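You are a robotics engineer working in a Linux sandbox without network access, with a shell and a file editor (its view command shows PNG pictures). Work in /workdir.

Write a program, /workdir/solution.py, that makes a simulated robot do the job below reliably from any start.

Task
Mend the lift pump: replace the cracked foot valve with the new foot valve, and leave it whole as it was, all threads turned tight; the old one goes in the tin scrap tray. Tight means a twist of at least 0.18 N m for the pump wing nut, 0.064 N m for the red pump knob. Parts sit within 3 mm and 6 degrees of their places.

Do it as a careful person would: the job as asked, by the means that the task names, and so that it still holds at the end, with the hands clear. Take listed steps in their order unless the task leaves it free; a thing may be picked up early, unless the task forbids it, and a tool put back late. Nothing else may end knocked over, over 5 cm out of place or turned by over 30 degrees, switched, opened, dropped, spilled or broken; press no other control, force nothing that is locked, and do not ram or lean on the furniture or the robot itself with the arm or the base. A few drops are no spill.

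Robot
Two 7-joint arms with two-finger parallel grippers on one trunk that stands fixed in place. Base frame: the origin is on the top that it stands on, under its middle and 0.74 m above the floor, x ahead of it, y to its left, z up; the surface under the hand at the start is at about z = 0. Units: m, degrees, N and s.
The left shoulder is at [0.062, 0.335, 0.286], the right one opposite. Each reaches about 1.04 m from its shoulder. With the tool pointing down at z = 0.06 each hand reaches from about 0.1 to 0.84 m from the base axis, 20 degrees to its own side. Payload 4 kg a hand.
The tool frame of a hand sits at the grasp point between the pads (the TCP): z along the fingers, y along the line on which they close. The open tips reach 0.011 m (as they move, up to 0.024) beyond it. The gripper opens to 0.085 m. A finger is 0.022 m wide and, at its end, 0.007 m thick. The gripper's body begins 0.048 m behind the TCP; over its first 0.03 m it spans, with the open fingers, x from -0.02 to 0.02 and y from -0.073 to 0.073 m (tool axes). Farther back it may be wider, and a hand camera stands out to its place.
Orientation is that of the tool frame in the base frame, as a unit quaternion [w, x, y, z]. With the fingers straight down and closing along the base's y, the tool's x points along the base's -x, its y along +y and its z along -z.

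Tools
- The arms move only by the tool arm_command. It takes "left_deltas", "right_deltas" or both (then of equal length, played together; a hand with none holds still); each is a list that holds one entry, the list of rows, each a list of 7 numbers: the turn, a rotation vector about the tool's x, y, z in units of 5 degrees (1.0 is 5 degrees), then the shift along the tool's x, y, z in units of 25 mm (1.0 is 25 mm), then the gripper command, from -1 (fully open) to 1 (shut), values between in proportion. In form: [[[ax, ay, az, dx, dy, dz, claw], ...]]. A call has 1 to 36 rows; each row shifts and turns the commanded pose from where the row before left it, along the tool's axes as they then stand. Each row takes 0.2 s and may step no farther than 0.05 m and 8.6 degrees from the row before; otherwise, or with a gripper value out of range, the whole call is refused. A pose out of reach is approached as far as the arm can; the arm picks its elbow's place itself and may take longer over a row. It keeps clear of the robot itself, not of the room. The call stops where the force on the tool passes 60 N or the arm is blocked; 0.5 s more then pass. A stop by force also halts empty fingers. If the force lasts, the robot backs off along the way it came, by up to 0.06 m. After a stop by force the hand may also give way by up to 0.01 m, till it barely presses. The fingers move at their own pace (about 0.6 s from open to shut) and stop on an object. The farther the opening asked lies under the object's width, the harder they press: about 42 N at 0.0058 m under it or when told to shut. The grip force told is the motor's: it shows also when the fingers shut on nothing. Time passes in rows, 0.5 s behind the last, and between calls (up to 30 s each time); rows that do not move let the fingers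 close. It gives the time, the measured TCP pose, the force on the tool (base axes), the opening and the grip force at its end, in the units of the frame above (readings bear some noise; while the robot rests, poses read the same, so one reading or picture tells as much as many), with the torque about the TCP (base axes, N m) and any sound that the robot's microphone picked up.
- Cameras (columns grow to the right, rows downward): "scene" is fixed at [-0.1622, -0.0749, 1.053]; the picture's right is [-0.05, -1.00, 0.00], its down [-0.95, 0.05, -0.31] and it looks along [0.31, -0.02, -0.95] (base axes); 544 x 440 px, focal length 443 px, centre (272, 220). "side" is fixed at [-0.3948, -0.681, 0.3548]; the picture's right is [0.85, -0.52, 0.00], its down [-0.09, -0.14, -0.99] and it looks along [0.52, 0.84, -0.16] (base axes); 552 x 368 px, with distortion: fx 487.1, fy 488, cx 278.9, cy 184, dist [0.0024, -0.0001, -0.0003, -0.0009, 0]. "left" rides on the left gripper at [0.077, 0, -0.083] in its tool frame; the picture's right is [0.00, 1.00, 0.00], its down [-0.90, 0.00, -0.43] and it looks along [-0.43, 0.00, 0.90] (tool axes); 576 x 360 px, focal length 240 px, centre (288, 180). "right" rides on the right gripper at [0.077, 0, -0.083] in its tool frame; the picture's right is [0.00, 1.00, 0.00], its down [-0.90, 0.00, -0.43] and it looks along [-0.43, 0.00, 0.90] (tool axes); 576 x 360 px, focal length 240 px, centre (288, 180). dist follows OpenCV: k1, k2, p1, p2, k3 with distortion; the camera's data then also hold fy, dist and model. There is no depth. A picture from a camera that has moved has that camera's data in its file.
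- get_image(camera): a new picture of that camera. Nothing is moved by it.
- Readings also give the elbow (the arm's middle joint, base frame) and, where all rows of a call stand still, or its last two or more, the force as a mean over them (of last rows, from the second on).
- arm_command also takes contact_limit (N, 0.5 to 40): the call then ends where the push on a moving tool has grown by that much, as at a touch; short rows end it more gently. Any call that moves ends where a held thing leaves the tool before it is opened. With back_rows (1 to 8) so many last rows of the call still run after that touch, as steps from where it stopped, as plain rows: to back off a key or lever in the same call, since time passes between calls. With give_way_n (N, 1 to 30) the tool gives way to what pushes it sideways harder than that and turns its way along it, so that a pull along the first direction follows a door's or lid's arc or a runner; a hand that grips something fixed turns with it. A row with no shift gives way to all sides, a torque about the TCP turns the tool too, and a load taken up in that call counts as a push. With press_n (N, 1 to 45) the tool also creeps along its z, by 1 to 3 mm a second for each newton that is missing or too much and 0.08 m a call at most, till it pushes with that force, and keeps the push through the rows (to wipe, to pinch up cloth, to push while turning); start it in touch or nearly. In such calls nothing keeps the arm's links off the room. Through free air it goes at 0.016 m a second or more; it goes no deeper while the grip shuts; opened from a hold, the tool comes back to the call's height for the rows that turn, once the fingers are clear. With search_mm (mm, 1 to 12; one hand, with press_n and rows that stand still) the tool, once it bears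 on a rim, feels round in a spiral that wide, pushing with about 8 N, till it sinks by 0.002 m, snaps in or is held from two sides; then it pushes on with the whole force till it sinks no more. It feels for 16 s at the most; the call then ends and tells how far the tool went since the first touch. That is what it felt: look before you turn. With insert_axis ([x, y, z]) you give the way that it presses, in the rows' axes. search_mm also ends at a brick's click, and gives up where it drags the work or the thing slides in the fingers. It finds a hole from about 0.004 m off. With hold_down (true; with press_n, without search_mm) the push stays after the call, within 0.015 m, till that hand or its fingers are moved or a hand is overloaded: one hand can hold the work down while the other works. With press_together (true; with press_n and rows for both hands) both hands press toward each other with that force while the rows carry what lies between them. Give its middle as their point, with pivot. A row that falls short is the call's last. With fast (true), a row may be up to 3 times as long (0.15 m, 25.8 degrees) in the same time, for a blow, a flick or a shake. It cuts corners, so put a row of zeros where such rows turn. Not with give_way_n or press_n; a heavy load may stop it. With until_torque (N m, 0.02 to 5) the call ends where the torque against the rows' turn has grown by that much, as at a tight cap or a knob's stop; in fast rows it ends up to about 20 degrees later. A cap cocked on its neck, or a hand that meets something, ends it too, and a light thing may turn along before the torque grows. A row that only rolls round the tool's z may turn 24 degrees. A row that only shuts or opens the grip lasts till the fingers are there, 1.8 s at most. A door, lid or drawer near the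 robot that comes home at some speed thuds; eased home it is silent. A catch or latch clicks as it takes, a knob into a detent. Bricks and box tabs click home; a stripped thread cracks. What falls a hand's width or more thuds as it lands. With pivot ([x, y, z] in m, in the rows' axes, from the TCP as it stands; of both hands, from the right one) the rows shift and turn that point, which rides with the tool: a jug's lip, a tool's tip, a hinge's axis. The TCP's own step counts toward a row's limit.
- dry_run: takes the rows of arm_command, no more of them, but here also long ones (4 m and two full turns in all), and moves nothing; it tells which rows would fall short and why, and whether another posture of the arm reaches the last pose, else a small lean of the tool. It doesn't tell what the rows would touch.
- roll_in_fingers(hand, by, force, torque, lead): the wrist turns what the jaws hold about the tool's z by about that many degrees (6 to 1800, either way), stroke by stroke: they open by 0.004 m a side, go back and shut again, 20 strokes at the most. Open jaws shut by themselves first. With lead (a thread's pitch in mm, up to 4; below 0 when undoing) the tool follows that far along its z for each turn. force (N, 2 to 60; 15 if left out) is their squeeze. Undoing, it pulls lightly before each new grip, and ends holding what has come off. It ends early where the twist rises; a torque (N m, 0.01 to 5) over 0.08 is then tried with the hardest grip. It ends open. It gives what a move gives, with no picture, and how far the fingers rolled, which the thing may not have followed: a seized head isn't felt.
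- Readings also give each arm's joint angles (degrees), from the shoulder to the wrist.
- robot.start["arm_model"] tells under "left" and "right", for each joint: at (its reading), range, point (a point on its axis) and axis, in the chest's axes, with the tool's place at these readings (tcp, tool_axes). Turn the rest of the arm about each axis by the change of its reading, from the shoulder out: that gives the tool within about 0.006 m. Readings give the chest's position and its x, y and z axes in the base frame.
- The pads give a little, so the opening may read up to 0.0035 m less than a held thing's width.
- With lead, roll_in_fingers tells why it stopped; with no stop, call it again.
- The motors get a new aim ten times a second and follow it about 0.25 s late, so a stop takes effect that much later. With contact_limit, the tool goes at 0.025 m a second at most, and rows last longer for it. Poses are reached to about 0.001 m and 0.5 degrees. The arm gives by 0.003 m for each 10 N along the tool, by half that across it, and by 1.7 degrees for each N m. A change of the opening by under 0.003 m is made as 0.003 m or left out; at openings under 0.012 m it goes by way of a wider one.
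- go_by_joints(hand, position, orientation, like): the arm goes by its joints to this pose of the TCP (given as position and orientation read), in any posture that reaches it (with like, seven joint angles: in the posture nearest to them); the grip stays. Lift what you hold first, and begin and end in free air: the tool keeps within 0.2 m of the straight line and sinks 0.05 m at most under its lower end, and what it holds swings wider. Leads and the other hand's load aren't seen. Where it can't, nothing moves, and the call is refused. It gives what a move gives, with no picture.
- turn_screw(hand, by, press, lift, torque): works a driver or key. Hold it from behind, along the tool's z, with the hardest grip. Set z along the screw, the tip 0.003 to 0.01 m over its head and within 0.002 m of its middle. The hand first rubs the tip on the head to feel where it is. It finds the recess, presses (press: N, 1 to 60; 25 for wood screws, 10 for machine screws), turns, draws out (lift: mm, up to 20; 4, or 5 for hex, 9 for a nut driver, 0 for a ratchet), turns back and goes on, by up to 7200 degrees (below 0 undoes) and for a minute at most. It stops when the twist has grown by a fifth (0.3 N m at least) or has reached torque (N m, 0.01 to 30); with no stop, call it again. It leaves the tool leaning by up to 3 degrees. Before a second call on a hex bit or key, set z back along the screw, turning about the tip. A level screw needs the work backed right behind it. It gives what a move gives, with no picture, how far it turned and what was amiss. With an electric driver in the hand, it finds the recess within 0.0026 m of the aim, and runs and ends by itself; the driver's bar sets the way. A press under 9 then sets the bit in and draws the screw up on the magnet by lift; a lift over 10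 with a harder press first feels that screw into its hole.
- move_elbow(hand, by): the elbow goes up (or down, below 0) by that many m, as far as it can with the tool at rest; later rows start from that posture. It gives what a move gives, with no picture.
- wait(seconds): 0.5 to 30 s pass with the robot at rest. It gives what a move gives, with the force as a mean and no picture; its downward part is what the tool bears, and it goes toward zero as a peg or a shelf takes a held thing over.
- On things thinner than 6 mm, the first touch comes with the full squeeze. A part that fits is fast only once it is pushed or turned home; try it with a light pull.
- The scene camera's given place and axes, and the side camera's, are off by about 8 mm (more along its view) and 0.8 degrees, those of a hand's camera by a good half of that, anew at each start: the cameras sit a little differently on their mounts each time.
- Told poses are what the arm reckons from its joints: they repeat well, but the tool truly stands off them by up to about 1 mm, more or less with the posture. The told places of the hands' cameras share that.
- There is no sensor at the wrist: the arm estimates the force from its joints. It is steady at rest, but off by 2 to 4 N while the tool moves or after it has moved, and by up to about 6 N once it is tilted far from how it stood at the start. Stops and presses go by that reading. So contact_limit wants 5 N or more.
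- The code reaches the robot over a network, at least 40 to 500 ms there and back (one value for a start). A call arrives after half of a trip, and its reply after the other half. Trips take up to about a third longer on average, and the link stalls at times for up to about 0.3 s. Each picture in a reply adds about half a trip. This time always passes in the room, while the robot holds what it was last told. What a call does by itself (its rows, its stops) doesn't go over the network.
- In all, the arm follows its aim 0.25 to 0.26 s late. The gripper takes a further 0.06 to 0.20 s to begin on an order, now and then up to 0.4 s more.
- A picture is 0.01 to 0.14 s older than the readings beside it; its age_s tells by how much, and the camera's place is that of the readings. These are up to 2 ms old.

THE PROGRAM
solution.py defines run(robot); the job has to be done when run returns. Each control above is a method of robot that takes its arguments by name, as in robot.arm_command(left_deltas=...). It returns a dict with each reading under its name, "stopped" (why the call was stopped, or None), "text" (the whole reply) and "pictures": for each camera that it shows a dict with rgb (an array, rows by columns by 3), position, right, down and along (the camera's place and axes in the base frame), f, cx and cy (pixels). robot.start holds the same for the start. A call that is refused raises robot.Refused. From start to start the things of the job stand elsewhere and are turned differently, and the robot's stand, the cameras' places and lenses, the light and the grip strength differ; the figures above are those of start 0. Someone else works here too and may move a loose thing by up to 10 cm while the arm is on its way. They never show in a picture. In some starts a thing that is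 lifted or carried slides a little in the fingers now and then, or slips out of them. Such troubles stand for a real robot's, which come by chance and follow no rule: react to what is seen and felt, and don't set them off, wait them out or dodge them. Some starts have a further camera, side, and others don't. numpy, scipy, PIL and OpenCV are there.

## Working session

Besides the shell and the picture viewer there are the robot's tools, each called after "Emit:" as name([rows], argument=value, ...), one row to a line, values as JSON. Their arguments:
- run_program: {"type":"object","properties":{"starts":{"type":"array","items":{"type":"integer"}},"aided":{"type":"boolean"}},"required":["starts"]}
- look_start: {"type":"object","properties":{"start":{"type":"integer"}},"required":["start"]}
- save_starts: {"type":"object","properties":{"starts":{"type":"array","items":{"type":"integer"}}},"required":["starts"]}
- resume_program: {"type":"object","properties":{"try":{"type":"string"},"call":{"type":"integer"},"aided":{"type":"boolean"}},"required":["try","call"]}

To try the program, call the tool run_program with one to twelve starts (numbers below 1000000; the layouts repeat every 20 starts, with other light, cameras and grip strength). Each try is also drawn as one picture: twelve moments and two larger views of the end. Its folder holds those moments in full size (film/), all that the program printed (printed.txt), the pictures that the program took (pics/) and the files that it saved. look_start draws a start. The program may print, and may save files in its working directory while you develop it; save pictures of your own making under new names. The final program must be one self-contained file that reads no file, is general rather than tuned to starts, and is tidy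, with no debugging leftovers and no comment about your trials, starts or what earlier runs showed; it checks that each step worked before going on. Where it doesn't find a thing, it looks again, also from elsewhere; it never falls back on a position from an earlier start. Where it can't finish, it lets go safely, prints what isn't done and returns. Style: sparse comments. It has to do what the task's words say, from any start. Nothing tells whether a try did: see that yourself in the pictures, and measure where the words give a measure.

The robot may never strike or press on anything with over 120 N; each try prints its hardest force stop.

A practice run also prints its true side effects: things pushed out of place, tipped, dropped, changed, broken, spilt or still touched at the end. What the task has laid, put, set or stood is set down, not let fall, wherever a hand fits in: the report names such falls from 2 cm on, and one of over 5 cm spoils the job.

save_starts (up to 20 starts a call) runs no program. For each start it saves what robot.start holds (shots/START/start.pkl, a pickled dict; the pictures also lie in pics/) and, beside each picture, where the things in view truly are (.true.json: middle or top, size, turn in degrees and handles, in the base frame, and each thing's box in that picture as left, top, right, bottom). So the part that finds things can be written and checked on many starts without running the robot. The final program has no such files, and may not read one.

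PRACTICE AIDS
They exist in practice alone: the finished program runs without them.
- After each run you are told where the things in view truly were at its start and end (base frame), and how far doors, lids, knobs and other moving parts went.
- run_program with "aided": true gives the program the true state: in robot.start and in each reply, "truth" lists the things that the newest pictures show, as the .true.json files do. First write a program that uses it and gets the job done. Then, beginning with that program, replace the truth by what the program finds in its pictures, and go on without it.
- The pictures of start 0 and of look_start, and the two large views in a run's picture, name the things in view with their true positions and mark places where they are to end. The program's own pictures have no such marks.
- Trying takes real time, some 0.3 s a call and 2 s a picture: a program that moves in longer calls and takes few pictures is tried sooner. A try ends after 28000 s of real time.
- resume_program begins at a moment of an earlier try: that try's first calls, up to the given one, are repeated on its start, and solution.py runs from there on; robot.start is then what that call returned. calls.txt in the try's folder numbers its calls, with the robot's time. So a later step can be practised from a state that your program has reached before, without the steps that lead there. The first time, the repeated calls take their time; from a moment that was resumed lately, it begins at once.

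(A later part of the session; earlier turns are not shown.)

```bash
cd /workdir; cat src/c_eyes.py
```

```text
HEAD = box(0.062, 0.1, 0.86, 0.93, x=-0.14)
HAND = np.vstack([box(0.04, 0.12, 0, TIP), box(0.14, 0.16, -0.2, -0.05, x=0.04)])


def ramp(x, low, high):
    return np.clip((x - low) / (high - low), 0, 1)


def fingers(gap):
    """The gripper's outline in the tool frame."""
    tip = TIP - 0.013 * (gap / OPEN) ** 2.5
    shapes = [box(0.05, 0.15, -0.075, -0.055)]
    for s in (1, -1):
        shapes += [box(0.022, 0.008, tip - 0.038, tip, y=s * (gap / 2 + 0.004)),
                   np.vstack([box(0.016, 0.004, tip - 0.004, tip - 0.004, y=s * (gap / 2 + 0.008)), box(0.016, 0.016, tip - 0.045, tip - 0.03, y=s * (gap / 2 + 0.009))]),
                   np.vstack([box(0.039, 0.024, tip - 0.05, tip - 0.036, y=s * (gap / 2 + 0.01)), box(0.039, 0.06, -0.06, -0.06, y=s * 0.04)])]
    return shapes


class View:
    """A picture, split into how green, red, brassy and black each pixel is beside the table. Glare may be brass or not."""

    def __init__(self, picture, mount, cover):
        rgb = picture['rgb']
        lens = np.array([[picture['f'], 0, picture['cx']], [0, picture.get('fy', picture['f']), picture['cy']], [0, 0, 1]], float)
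        if picture.get('dist') is not None:
            rgb = cv2.undistort(rgb, lens, np.array(picture['dist'], float))
        self.focal, self.middle, self.size = lens.diagonal()[:2], lens[:2, 2], np.array(rgb.shape[1::-1])
        self.told = np.array(picture['position'], float), np.array([picture[k] for k in ('right', 'down', 'along')], float).T
        self.mount, self.cover = mount, cover
        rgb = cv2.GaussianBlur(rgb.astype(np.float32), (0, 0), 0.6)
        log, faded = np.log(rgb + 12), 1 + 0.6 * ramp(rgb[..., 1], 150, 230)
        red, yellow, self.light = (log[..., 0] - log[..., 1]) * faded, (log[..., 1] - log[..., 2]) * faded, log[..., 1]
        table = (rgb[..., 1] > 70) & (rgb.max(2) < 245) & (np.abs(red - 0.07) < 0.17) & (np.abs(yellow - 0.24) < 0.24)
        if table.any():
            red, yellow, self.light = (c - np.median(c[table]) for c in (red, yellow, self.light))
        strong, brassy = np.hypot(red, yellow), ramp(np.degrees(np.arctan2(yellow, red)), 28, 42)
        green = ramp(-red, 0.16, 0.36)
        self.colours = np.dstack([green, ramp(red, 0.12, 0.4) * (1 - brassy), ramp(strong, 0.1, 0.4) * ramp(yellow, 0.08, 0.25) * brassy * (1 - green),
                                  ramp(np.clip(-1.5 * yellow, 0, 0.3) - self.light, 0.8, 1.15) * (1 - ramp(strong, 0.35, 0.5))]).astype(np.float32)
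        white = np.clip(cv2.erode(rgb[..., 1], np.ones((3, 3))).max(), 190, 245)
        self.glare = (cv2.dilate(ramp(rgb[..., 1], white - 25, white - 8), np.ones((3, 3))) * (1 - self.colours[..., BRASS])).astype(np.float32)

    def frame(self, mount=None):
        mount = self.mount if mount is None else mount
        eye, axes = self.told
        return eye + axes @ mount[:3], axes @ turn(mount[3:])

    def project(self, points, frame=None):
        eye, axes = frame or self.frame()
        q = (points - eye) @ axes
        return self.middle + self.focal * q[..., :2] / np.maximum(q[..., 2:], 0.005)

    def ground(self, pixel, z):
        eye, axes = self.frame()
        ray = axes @ np.append((pixel - self.middle) / self.focal, 1)
        return eye + ray * (z - eye[2]) / min(ray[2], -0.05)


class Window:
    """A piece of a view in which shapes are drawn and compared with the picture."""
    FINE = 3
    INK = [tuple(255 * row) for row in np.eye(5)[:, :4]]

    def __init__(self, view, points, margin, pixels, others, hidden):
        px = view.project(points)
        margin = 4 + margin * np.ptp(px, axis=0).max()
        self.view, self.low = view, np.clip(np.floor(px.min(0) - margin), 0, view.size - 4).astype(int)
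        self.high = np.clip(np.ceil(px.max(0) + margin), self.low + 4, view.size).astype(int)
        span = self.high - self.low
        self.size = np.maximum(np.round(span * min(1, pixels / span.max())), 2).astype(int)
        self.scale = self.size / span
        self.seen, glare = (cv2.resize(layer[self.low[1]:self.high[1], self.low[0]:self.high[0]], tuple(self.size), interpolation=cv2.INTER_AREA)
                            for layer in (view.colours, view.glare))
        self.others = []
        covered = self.draw([(points, GREEN) for points in view.cover + hidden])[..., GREEN]
        self.weight = np.dstack([1 - cv2.dilate(covered, np.ones((3, 3)))] * 4)
        self.weight[..., BRASS] *= 1 - glare
        self.others = [shape for shape in others if self.shows(shape[0])]

    def shows(self, points):
        px = self.view.project(points)
        return (px.max(0) > self.low).all() and (px.min(0) < self.high).all()

    def draw(self, shapes, mount=None):
        frame = self.view.frame(mount)
        canvas = np.zeros((*self.size[::-1] * self.FINE, 4), np.uint8)
        for points, colour in sorted(self.others + shapes, key=lambda shape: shape[0][:, 2].max()):
            px = (self.view.project(points, frame) - self.low) * self.scale * self.FINE - 0.5
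            cv2.fillConvexPoly(canvas, cv2.convexHull(np.round(np.clip(px, -3e4, 3e4) * 8).astype(np.int32)), self.INK[colour], cv2.LINE_8, 3)
        return cv2.resize(canvas, tuple(self.size), interpolation=cv2.INTER_AREA).astype(np.float32) / 255

    @staticmethod
    def channels(shapes):
        """The shapes' own colours, and the one that they show by hiding it: brass mirrors the green, black does not."""
        own = sorted({colour for _, colour in shapes} - {PLAIN})
        return own, [GREEN] * (BLACK in own)

    def miss(self, shapes, mount=None):
        return ((self.draw(shapes, mount) - self.seen) * self.weight)[..., sum(self.channels(shapes), [])]

    def match(self, shapes):
        """How much of the unexplained colour here the shapes explain: 1 at best, below 0 if they are not there."""
        bare, drawn, (own, hidden) = self.draw([]), self.draw(shapes), self.channels(shapes)
        before, after, change = ((((a - b) * self.weight) ** 2).sum((0, 1)) for a, b in ((bare, self.seen), (drawn, self.seen), (drawn, bare)))
        area = max(cv2.contourArea(cv2.convexHull((self.view.project(points) * self.scale).astype(np.float32))) for points, colour in shapes if colour != PLAIN)
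        return float((before - after)[own + hidden].sum() / (max(before[own].sum(), change[own].sum() / 2, area / 4, 1) + change[hidden].sum()))


# Ways in which a fit may move a thing: each row is a likely shift and turn.
LEVEL = np.diag([0.01, 0.01, 0, 0, 0, 20])
FREE = np.diag([0.01, 0.01, 0.01, 15, 15, 20])
MOUNT = np.array([0.005, 0.005, 0.012, 0.6, 0.6, 0.6])


class Eyes:
    def __init__(self, robot, room, arms):
        self.robot, self.room, self.arms = robot, room, arms
        self.mounts = {camera: np.zeros(6) for camera in ('scene', 'left', 'right')}

    def look(self, arm=None):
        camera = arm.side if arm else 'scene'
        cover = [arm.p + points @ arm.R.T for points in fingers(arm.gap)] if arm else [HEAD] + [a.p + HAND @ a.R.T for a in self.arms]
        return View(self.robot.get_image(camera=camera)['pictures'][camera], self.mounts[camera], cover)

    def window(self, view, thing, points, margin, pixels):
        others = [other for other in self.room.known() if not thing or other.name != thing.name]
        hidden = [points for other in others if isinstance(other, Leaflet) and not (thing and thing.held) for points in other.bulk()]
        return Window(view, points, margin, pixels, [shape for other in others for shape in other.placed()], hidden)

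    def whole(self, view, thing=None):
        eye, axes = view.frame()
        return self.window(view, thing, eye + np.array([(-2, -2, 1), (2, 2, 1)]) @ axes.T, 0, 1000)

    def match(self, thing, views):
        points = thing.p + thing.points @ thing.R.T
        return float(np.mean([self.window(view, thing, points, 0.12, 120).match(thing.placed()) for view in views]))

    def best(self, things, views):
        """The best match among these guesses, and that guess. In doubt, a thing stands."""
        return max([(self.match(thing, views) - thing.doubt * (tilt(thing.R) > 20), k, thing) for k, thing in enumerate(things)], default=(0, 0, None))[::2]

    def fit(self, thing, views, moves=LEVEL, pivot=None, calibrate=False, stages=(36, 80, 200)):
        """A copy of the thing, moved until its drawing covers what is seen. Calibrating also corrects the camera's mount."""
        moves, mount = moves[np.abs(moves).any(1)], views[0].mount
        pivot = thing.p + thing.R @ centre_of(thing.points) if pivot is None else pivot
        radius = np.linalg.norm(thing.p + thing.points @ thing.R.T - pivot, axis=1).max()
        distance, n = np.linalg.norm(pivot - views[0].told[0]), len(moves)
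        sizes = np.linalg.norm(moves[:, :3], axis=1) + np.radians(np.linalg.norm(moves[:, 3:], axis=1)) * radius
        x = np.zeros(n)
        if calibrate:
            x, sizes = np.append(x, mount / MOUNT), np.concatenate([sizes, MOUNT[:3], np.radians(MOUNT[3:]) * distance])

        def moved(x):
            shift, spin = x[:n] @ moves[:, :3], turn(x[:n] @ moves[:, 3:])
            return pivot + shift + spin @ (thing.p - pivot), spin @ thing.R

        def misses(x):
            shapes = thing.placed(moved(x))
            return np.concatenate([cv2.GaussianBlur(w.miss(shapes, x[n:] * MOUNT if calibrate else None), (0, 0), 1.2).ravel() for w in windows])

        for pixels in stages:
            p, R = moved(x)
            windows = [self.window(view, thing, p + thing.points @ R.T, 0.05 + 8 / pixels, pixels) for view in views]
            prior = windows[0].scale.min()
            steps = 0.7 * distance / (views[0].focal[0] * prior) / sizes
            for _ in range(6):
                J = np.array([(misses(x + d) - misses(x - d)) / (2 * d.sum()) for d in np.diag(steps)], float)
                dx = np.linalg.solve(J @ J.T + prior * np.eye(len(x)), -J @ misses(x) - prior * x)
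                before, x = x, min([x + dx * k for k in (0, 0.5, 1, 2)], key=lambda t: (misses(t) ** 2).sum() + prior * t @ t)
                if calibrate:
                    mount[:] = x[n:] * MOUNT
                if np.abs((x - before) / steps).max() < 0.2:
                    break
        return thing.posed(*moved(x))

    def blobs(self, view, thing, allowed):
        """The middles of the patches in the thing's colour that nothing known explains."""
        (points, colour), (eye, axes), whole = thing.shapes[0], view.frame(), self.whole(view, thing)
        spare = whole.seen[..., colour] * whole.weight[..., 0] * (1 - cv2.dilate(whole.draw([])[..., colour], np.ones((5, 5))))
        mask = cv2.morphologyEx((spare > 0.4).astype(np.uint8), cv2.MORPH_CLOSE, np.ones((3, 3)))
        _, _, stats, middles = cv2.connectedComponentsWithStats(mask)
        found = []
        for area, pixel in zip(stats[1:, cv2.CC_STAT_AREA], middles[1:] + 0.5):
            spot = view.ground(pixel, centre_of(points)[2])
            share = area / np.prod(np.sort(np.ptp(points, axis=0))[1:] * view.focal / ((spot - eye) @ axes[:, 2]))
            if 0.1 < share < 8 and self.room.holds(spot) and allowed(spot):
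                found.append((abs(np.log(share)), len(found), pixel))
        return [pixel for _, _, pixel in sorted(found)[:6]]

    def search(self, thing, views, allowed=lambda spot: True):
        """The best match for the thing, standing or lying anywhere in the first view, and a copy of it in that pose."""
        view, guesses = views[0], []
        for pixel in self.blobs(view, thing, allowed):
            for way in thing.ways():
                mark = centre_of(way.shapes[0][0])
                height, reach = (way.R @ mark)[2] - (way.points @ way.R[2]).min(), np.linalg.norm(way.points - mark, axis=1).max()
                for floor in self.room.floors(lambda z: view.ground(pixel, z + height)):
                    spot = view.ground(pixel, floor + height)
                    windows = [self.window(v, thing, spot + tube(reach, (0, 0, 0)), 0, 5 * thing.turns) for v in views]
                    turns = [spun(yaw) @ way.R for yaw in np.arange(thing.turns) * 360 / thing.turns]
                    ranked = [(sum(w.match(way.placed((spot - R @ mark, R))) for w in windows), len(guesses), k, way.posed(spot - R @ mark, R))
                              for k, R in enumerate(turns)]
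                    guesses += sorted(ranked)[-2:]
        return self.best([self.fit(guess[-1], views, 2 * LEVEL, stages=(36, 80)) for guess in sorted(guesses)[-7:]], views)

    def tray(self, view, near, reach):
        """The best match for the tray's four dark walls within reach of a place, and its pose."""
        cell = 0.003
        n = int((reach + 0.08) / cell)
        grid = np.dstack([*np.mgrid[-n:n + 1, -n:n + 1] * cell, np.full((2 * n + 1,) * 2, 0.012)])
        whole = self.whole(view)
        clear = whole.weight[..., 0] * (1 - view.colours[..., :BLACK].max(2))
        light, best = np.dstack([view.light * clear, clear]), (0, None)

        def cells(length):
            return int(round(length / cell))

        for yaw in range(0, 180, 10):
            spots = at(near, 0) + grid @ spun(yaw).T
            flat = cv2.remap(light, (view.project(spots) - 0.5).astype(np.float32), None, cv2.INTER_LINEAR)
            sides = []
            for axis, half in ((0, 0.0465), (1, 0.0415)):
                total, share = cv2.blur(flat, (cells(0.08) | 1, 1)[::1 - 2 * axis]).transpose(2, 0, 1)
                line = np.where(share > 0.4, total / np.maximum(share, 0.01), np.nan)
                near_by = [np.roll(line, cells(d), axis) for d in (-0.003, 0, 0.003)]
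                wall = (np.min(near_by, 0) + np.mean(near_by, 0)) / 2
                for s in (1, -1):
                    outside, dark, inside = (np.roll(layer, s * cells(d), axis) for layer, d in ((line, half + 0.022), (wall, half), (line, half - 0.018)))
                    sides.append(np.nan_to_num(np.minimum(outside - dark, 2 * (inside - dark) + 0.15)))
            sides = np.sort(np.minimum(sides, 1), 0)
            score = (sides[0] + 2 * sides[1] + sides[2] / 2) / 3.5 * (np.hypot(grid[..., 0], grid[..., 1]) < reach) * self.room.holds(spots)
            k = np.unravel_index(np.argmax(score), score.shape)
            if score[k] > best[0]:
                best = float(score[k]), (at(spots[k], 0), spun(yaw))
        return best
```

View /workdir/v/a.png

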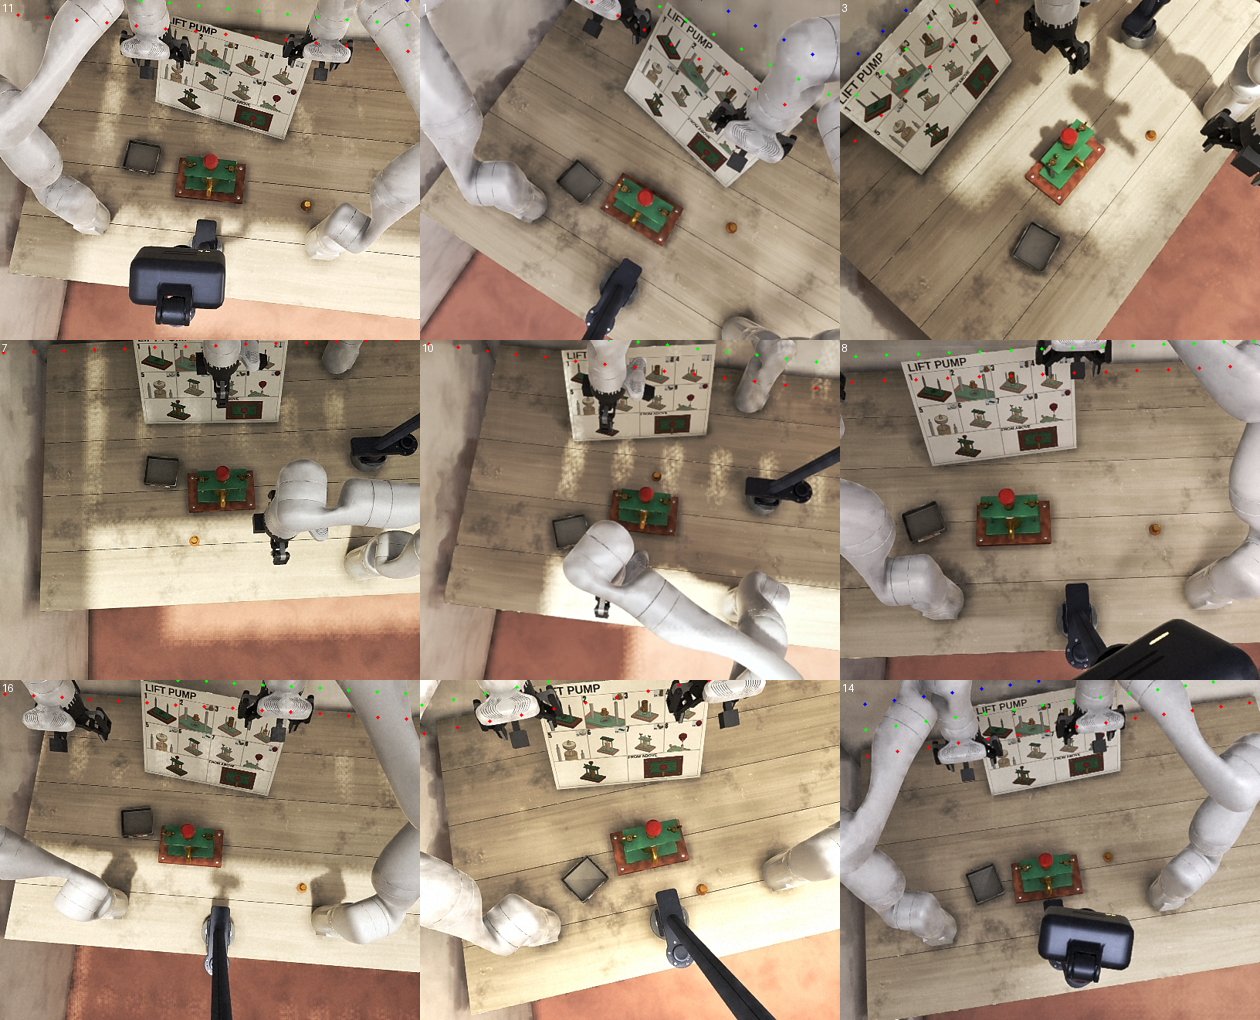

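```bash
cd /workdir; cat dv.py; cat shotlib.py; cat lg.sh; ls runs/035 runs/035/* | head -40; cat src/z_dev.py | head -120
```

```text
"""helpers for dev shots"""
import numpy as np, cv2, pickle, types, sys
from PIL import Image, ImageDraw
from mont import mont
exec(''.join(open('src/%s.py'%n).read() for n in ('a_base','b_parts','c_eyes','d_room','e_job')))
class Rb:
    Refused=Exception
    start={s+k:v for s in('left','right') for k,v in(('_orientation',[1,0,0,0]),('_position',[0,0,0]),('_wrist_force',[0,0,0]),('_finger_gap',0),('_joint angles',[0]*7),('_elbow',[0,0,0]))}; start['stopped']=None
    def get_image(s,camera): return dict(pictures={camera:s.pic})
def load(run):
    S=pickle.load(open('runs/%s/shots.pkl'%run,'rb'))
    for s in S: s['pic']['rgb']=cv2.imdecode(s['pic']['png'],1)[...,::-1].copy()
    return {s['n']:s for s in S}
def job_at(sh):
    rb=Rb(); job=Job(rb); S=pickle.loads(sh['state'])
    for t,d in zip(job.room.things,S['things']):
        keep=t.shapes; t.__dict__.update(d)
        if not isinstance(t,Plunger): t.shapes=keep
    for a,d in zip(job.arms,S['arms']): a.__dict__.update(d,load=next((t for t in job.room.things if t.name==d['load']),None))
    by={a.side:a for a in job.arms}; job.eyes.mounts.update(S['mounts']); job.worker,job.active=by.get(S['worker']),by.get(S['active'])
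    rb.pic=sh['pic']; v=job.eyes.look(by.get(sh['side'])); v.rgb=sh['pic']['rgb']
    return job,v
def overlay(v,shapes,crop=None,k=2,cover=True,layers=False):
    src=v.rgb
    if layers:
        c=v.colours; src=np.clip((c[...,0:1]*(0,200,0)+c[...,1:2]*(220,0,0)+c[...,2:3]*(230,200,0)+c[...,3:4]*(120,120,255)+v.glare[...,None]*(90,90,90)),0,255).astype(np.uint8)
    im=cv2.resize(src,None,fx=k,fy=k,interpolation=cv2.INTER_CUBIC)
    for pts,c in list(shapes)+([(p,5) for p in v.cover] if cover else []):
        h=cv2.convexHull(np.round(np.clip(v.project(pts)*k-.5,-3e4,3e4)*8).astype(np.int32))
        cv2.polylines(im,[h],True,[(255,255,0),(0,255,255),(0,0,255),(255,0,255),(255,255,255),(255,0,0)][c],1,cv2.LINE_AA,3)
    if crop is not None: x,y,w,h=[int(c*k) for c in crop]; im=im[max(y,0):max(y,0)+h,max(x,0):max(x,0)+w]
    return Image.fromarray(im)
def around(v,thing,r=50):
    c=v.project(thing.p+thing.R@centre_of(thing.points)); return (c[0]-r,c[1]-r,2*r,2*r)
def sheet(ims,cols,out='v/a.png',labels=None):
    w=max(i.width for i in ims); h=max(i.height for i in ims); M=Image.new('RGB',(w*cols,h*-(-len(ims)//cols)))
    for k,i in enumerate(ims):
        M.paste(i,(k%cols*w,k//cols*h))
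        if labels: ImageDraw.Draw(M).text((k%cols*w+2,k//cols*h+2),str(labels[k]),fill=(255,255,255))
    M.save(out)
import pickle, cv2, numpy as np, glob
def load(run):
    S=pickle.load(open('runs/%s/shots.pkl'%run,'rb'))
    for s in S:
        s['pic']['rgb']=cv2.imdecode(s['pic'].pop('png'),1)[...,::-1].copy()
        for k in ('position','right','down','along'): s['pic'][k]=np.array(s['pic'][k],float)
    return S
if __name__=='__main__':
    import sys
    from mont import mont
    from PIL import Image
    S=load(sys.argv[1]); sel=eval(sys.argv[2]) if len(sys.argv)>2 else range(len(S))
    sel=[i%len(S) for i in sel]
    mont([Image.fromarray(S[i]['pic']['rgb']) for i in sel],'v/s.png',int(sys.argv[3]) if len(sys.argv)>3 else 4,float(sys.argv[4]) if len(sys.argv)>4 else .75,['%d %s'%(i,S[i]['tag']) for i in sel])
#!/bin/bash
# lg.sh RUN [from [to]]
awk -v a=${2:-0} -v b=${3:-99999} '($1+0>=a && $1+0<=b) || $1!~/^[0-9]+$/' runs/$1/log.txt | sed 's/ wing nut//; s/cpu0\.[0-9]//; s/  */ /g; s/stopped in //; s/the force on the tool changed by as much as was asked.*/touch/; s/; the commanded pose.*//; s/ hand)/)/; s/ -> / /' | cut -c1-${W:-170}


import base64, pickle, time, traceback
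SNAP = None
HOOK = None
LOG = open('log.txt', 'w')


class Spy:
    def __init__(s, robot):
        s.r, s.n, s.t, s.truth, s.shots, s.job, s.snaps, s.tag = robot, 0, 0, None, [], None, {}, ''
        s.start, s.Refused, s.last = robot.start, robot.Refused, {}

    def __getattr__(s, name):
        def f(**k):
            try:
                r = getattr(s.r, name)(**k)
            except s.Refused as e:
                s.n += 1
                log('REFUSED', name, str(e)[:300])
                raise
            s.n += 1
            s.t, s.reply = r.get('time_s', s.t), r if 'right_position' in r else getattr(s, 'reply', None)
            if name == 'get_image':
                s.truth, pic = r.get('truth'), dict(r['pictures'][k['camera']])
                pic['png'] = cv2.imencode('.png', pic.pop('rgb')[..., ::-1])[1]
                arm = next((a for a in s.job.arms if a.side == k['camera']), None)
                for o in s.truth or []:
                    if 'centre' in o and 'nut' not in o['name']:
                        old = s.last.get(o['name'])
                        if old and apart(old['centre'], o['centre']) > 0.006 and abs(old['centre'][2] - o['centre'][2]) < 0.03 and max(old['foot_top_z'][0], o['foot_top_z'][0]) < 0.002:
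                            log('MOVED?', o['name'], old['centre'], old['yaw'], old['tilt'], o['centre'], o['yaw'], o['tilt'])
                        s.last[o['name']] = o
                s.shots.append(dict(n=s.n, tag=s.tag, side=k['camera'], pic=pic, truth=s.truth, state=state(s.job), t=s.t,
                                    p=arm and arm.p, R=arm and arm.R, gap=arm and arm.gap))
            elif r.get('stopped'):
                log('   stop:', r['stopped'][:150])
            if name == 'dry_run' and any('short' in key for key in r):
                log('   dry:', r['text'][:300].replace('\n', ' '))
            heard = re.search(r'(?i)(sound|heard|microphone)[^\n]*', r.get('text', '')) if name != 'get_image' else None
            if heard:
                log('   sound:', heard.group(0)[:100])
            return r
        return f


def log(*a):
    print(SPY.n, '%.0fs' % SPY.t, *a, file=LOG, flush=True)


def state(job):
    keep = lambda o, skip: {k: v for k, v in o.__dict__.items() if k not in skip}
    return pickle.dumps(dict(things=[keep(t, ()) for t in job.room.things], arms=[dict(keep(a, ('robot', 'load')), load=a.load and a.load.name) for a in job.arms],
                             mounts=job.eyes.mounts, worker=job.worker and job.worker.side, active=job.active and job.active.side))


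def restore(job, blob):
    S = pickle.loads(blob)
    for t, d in zip(job.room.things, S['things']):
        t.__dict__.update(d)
    for a, d in zip(job.arms, S['arms']):
        a.__dict__.update(d, load=next((t for t in job.room.things if t.name == d['load']), None))
    by = {a.side: a for a in job.arms}
    job.eyes.mounts.update(S['mounts'])
    job.worker, job.active = by.get(S['worker']), by.get(S['active'])


def off(thing):
    key = {'pump': 'pump cover', 'scrap tray': 'tin scrap tray', 'cracked valve': 'cracked', 'new valve': 'new foot', 'barrel': 'barrel',
           'plunger': 'pump plunger', 'leaflet': 'leaflet'}.get(thing.name, 'wing nut')
    me = '%s %s y%.0f t%.0f' % (thing.name, np.round(thing.p * 1000, 1), thing.yaw, tilt(thing.R))
    c = [o for o in SPY.truth or [] if key in o['name'] and 'centre' in o]
    if not c:
        return me
    o = min(c, key=lambda o: np.linalg.norm(o['centre'] - thing.p))
    mid = thing.p + thing.R @ {'barrel': (0, -0.0195, 0.045), 'plunger': (0, 0, 0.067), 'wing nut': (0, 0, 0.011), 'cracked': (0, 0, 0.011), 'new foot': (0, 0, 0.011),
                               'pump plunger': (0, 0, 0.067), 'pump cover': (0, 0, 0.142), 'tin scrap tray': (0, 0, 0.012), 'leaflet': (0, 0, 0.133)}[key]
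    yaw = next((q['yaw'] for q in SPY.truth if 'cover' in q['name']), o['yaw']) if thing.name == 'plunger' else o['yaw']
    return me + ' ERR %s dy%.1f (true y%.0f t%.0f)' % (np.round((mid - o['centre']) * 1000, 1), wrap(thing.yaw - yaw, 180), yaw, o['tilt'])


def traced(cls, name):
    inner = getattr(cls, name)

    def outer(self, *a, **k):
        part = next((x for x in a if isinstance(x, Thing)), None) or next((x.load for x in a if isinstance(x, Arm)), None)
        SPY.tag, t0 = name + ' ' + (part.name if part else ''), time.process_time()
        try:
            r = inner(self, *a, **k)
        except Exception as e:
            log(name, 'RAISED', type(e).__name__, e)
            raise
        arm = self.active
        log(name, '->', round(float(r), 4) if isinstance(r, (bool, float, np.bool_)) else '', off(part) if part else '',
            '| %s g%.1f F%s' % (arm.side[0], arm.gap * 1000, np.round(arm.force).astype(int)) if arm else '', 'cpu%.1f' % (time.process_time() - t0))
        if name == 'survey':
            for t in (self.stand, self.tray, self.leaflet, self.new, *self.nuts):
                log('  ', off(t), t.seen)
            log('   mounts', {k: np.round(m * [1e3, 1e3, 1e3, 1, 1, 1], 1).tolist() for k, m in self.eyes.mounts.items()})
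        if HOOK:
            HOOK(self, name, part)
        return r
    outer.__name__ = name
    setattr(cls, name, outer)


for name in ('survey', 'hunt', 'study', 'examine', 'grip', 'check_grip', 'lower', 'release', 'stand_up', 'recover', 'find_tray', 'pull', 'insert',
             'cover_is_down', 'press_cover', 'start_thread', 'fasten', 'finger'):
    traced(Job, name)
_best, _tray, _attempt = Eyes.best, Eyes.tray, Job.attempt


def best(self, things, views):
    r = _best(self, things, views)
    if r[1]:
        log('     match %.2f of %d %s' % (r[0], len(things), r[1].name))
    return r


def tray(self, *a):ls: cannot access 'runs/035': No such file or directory
ls: cannot access 'runs/035/*': No such file or directory
```

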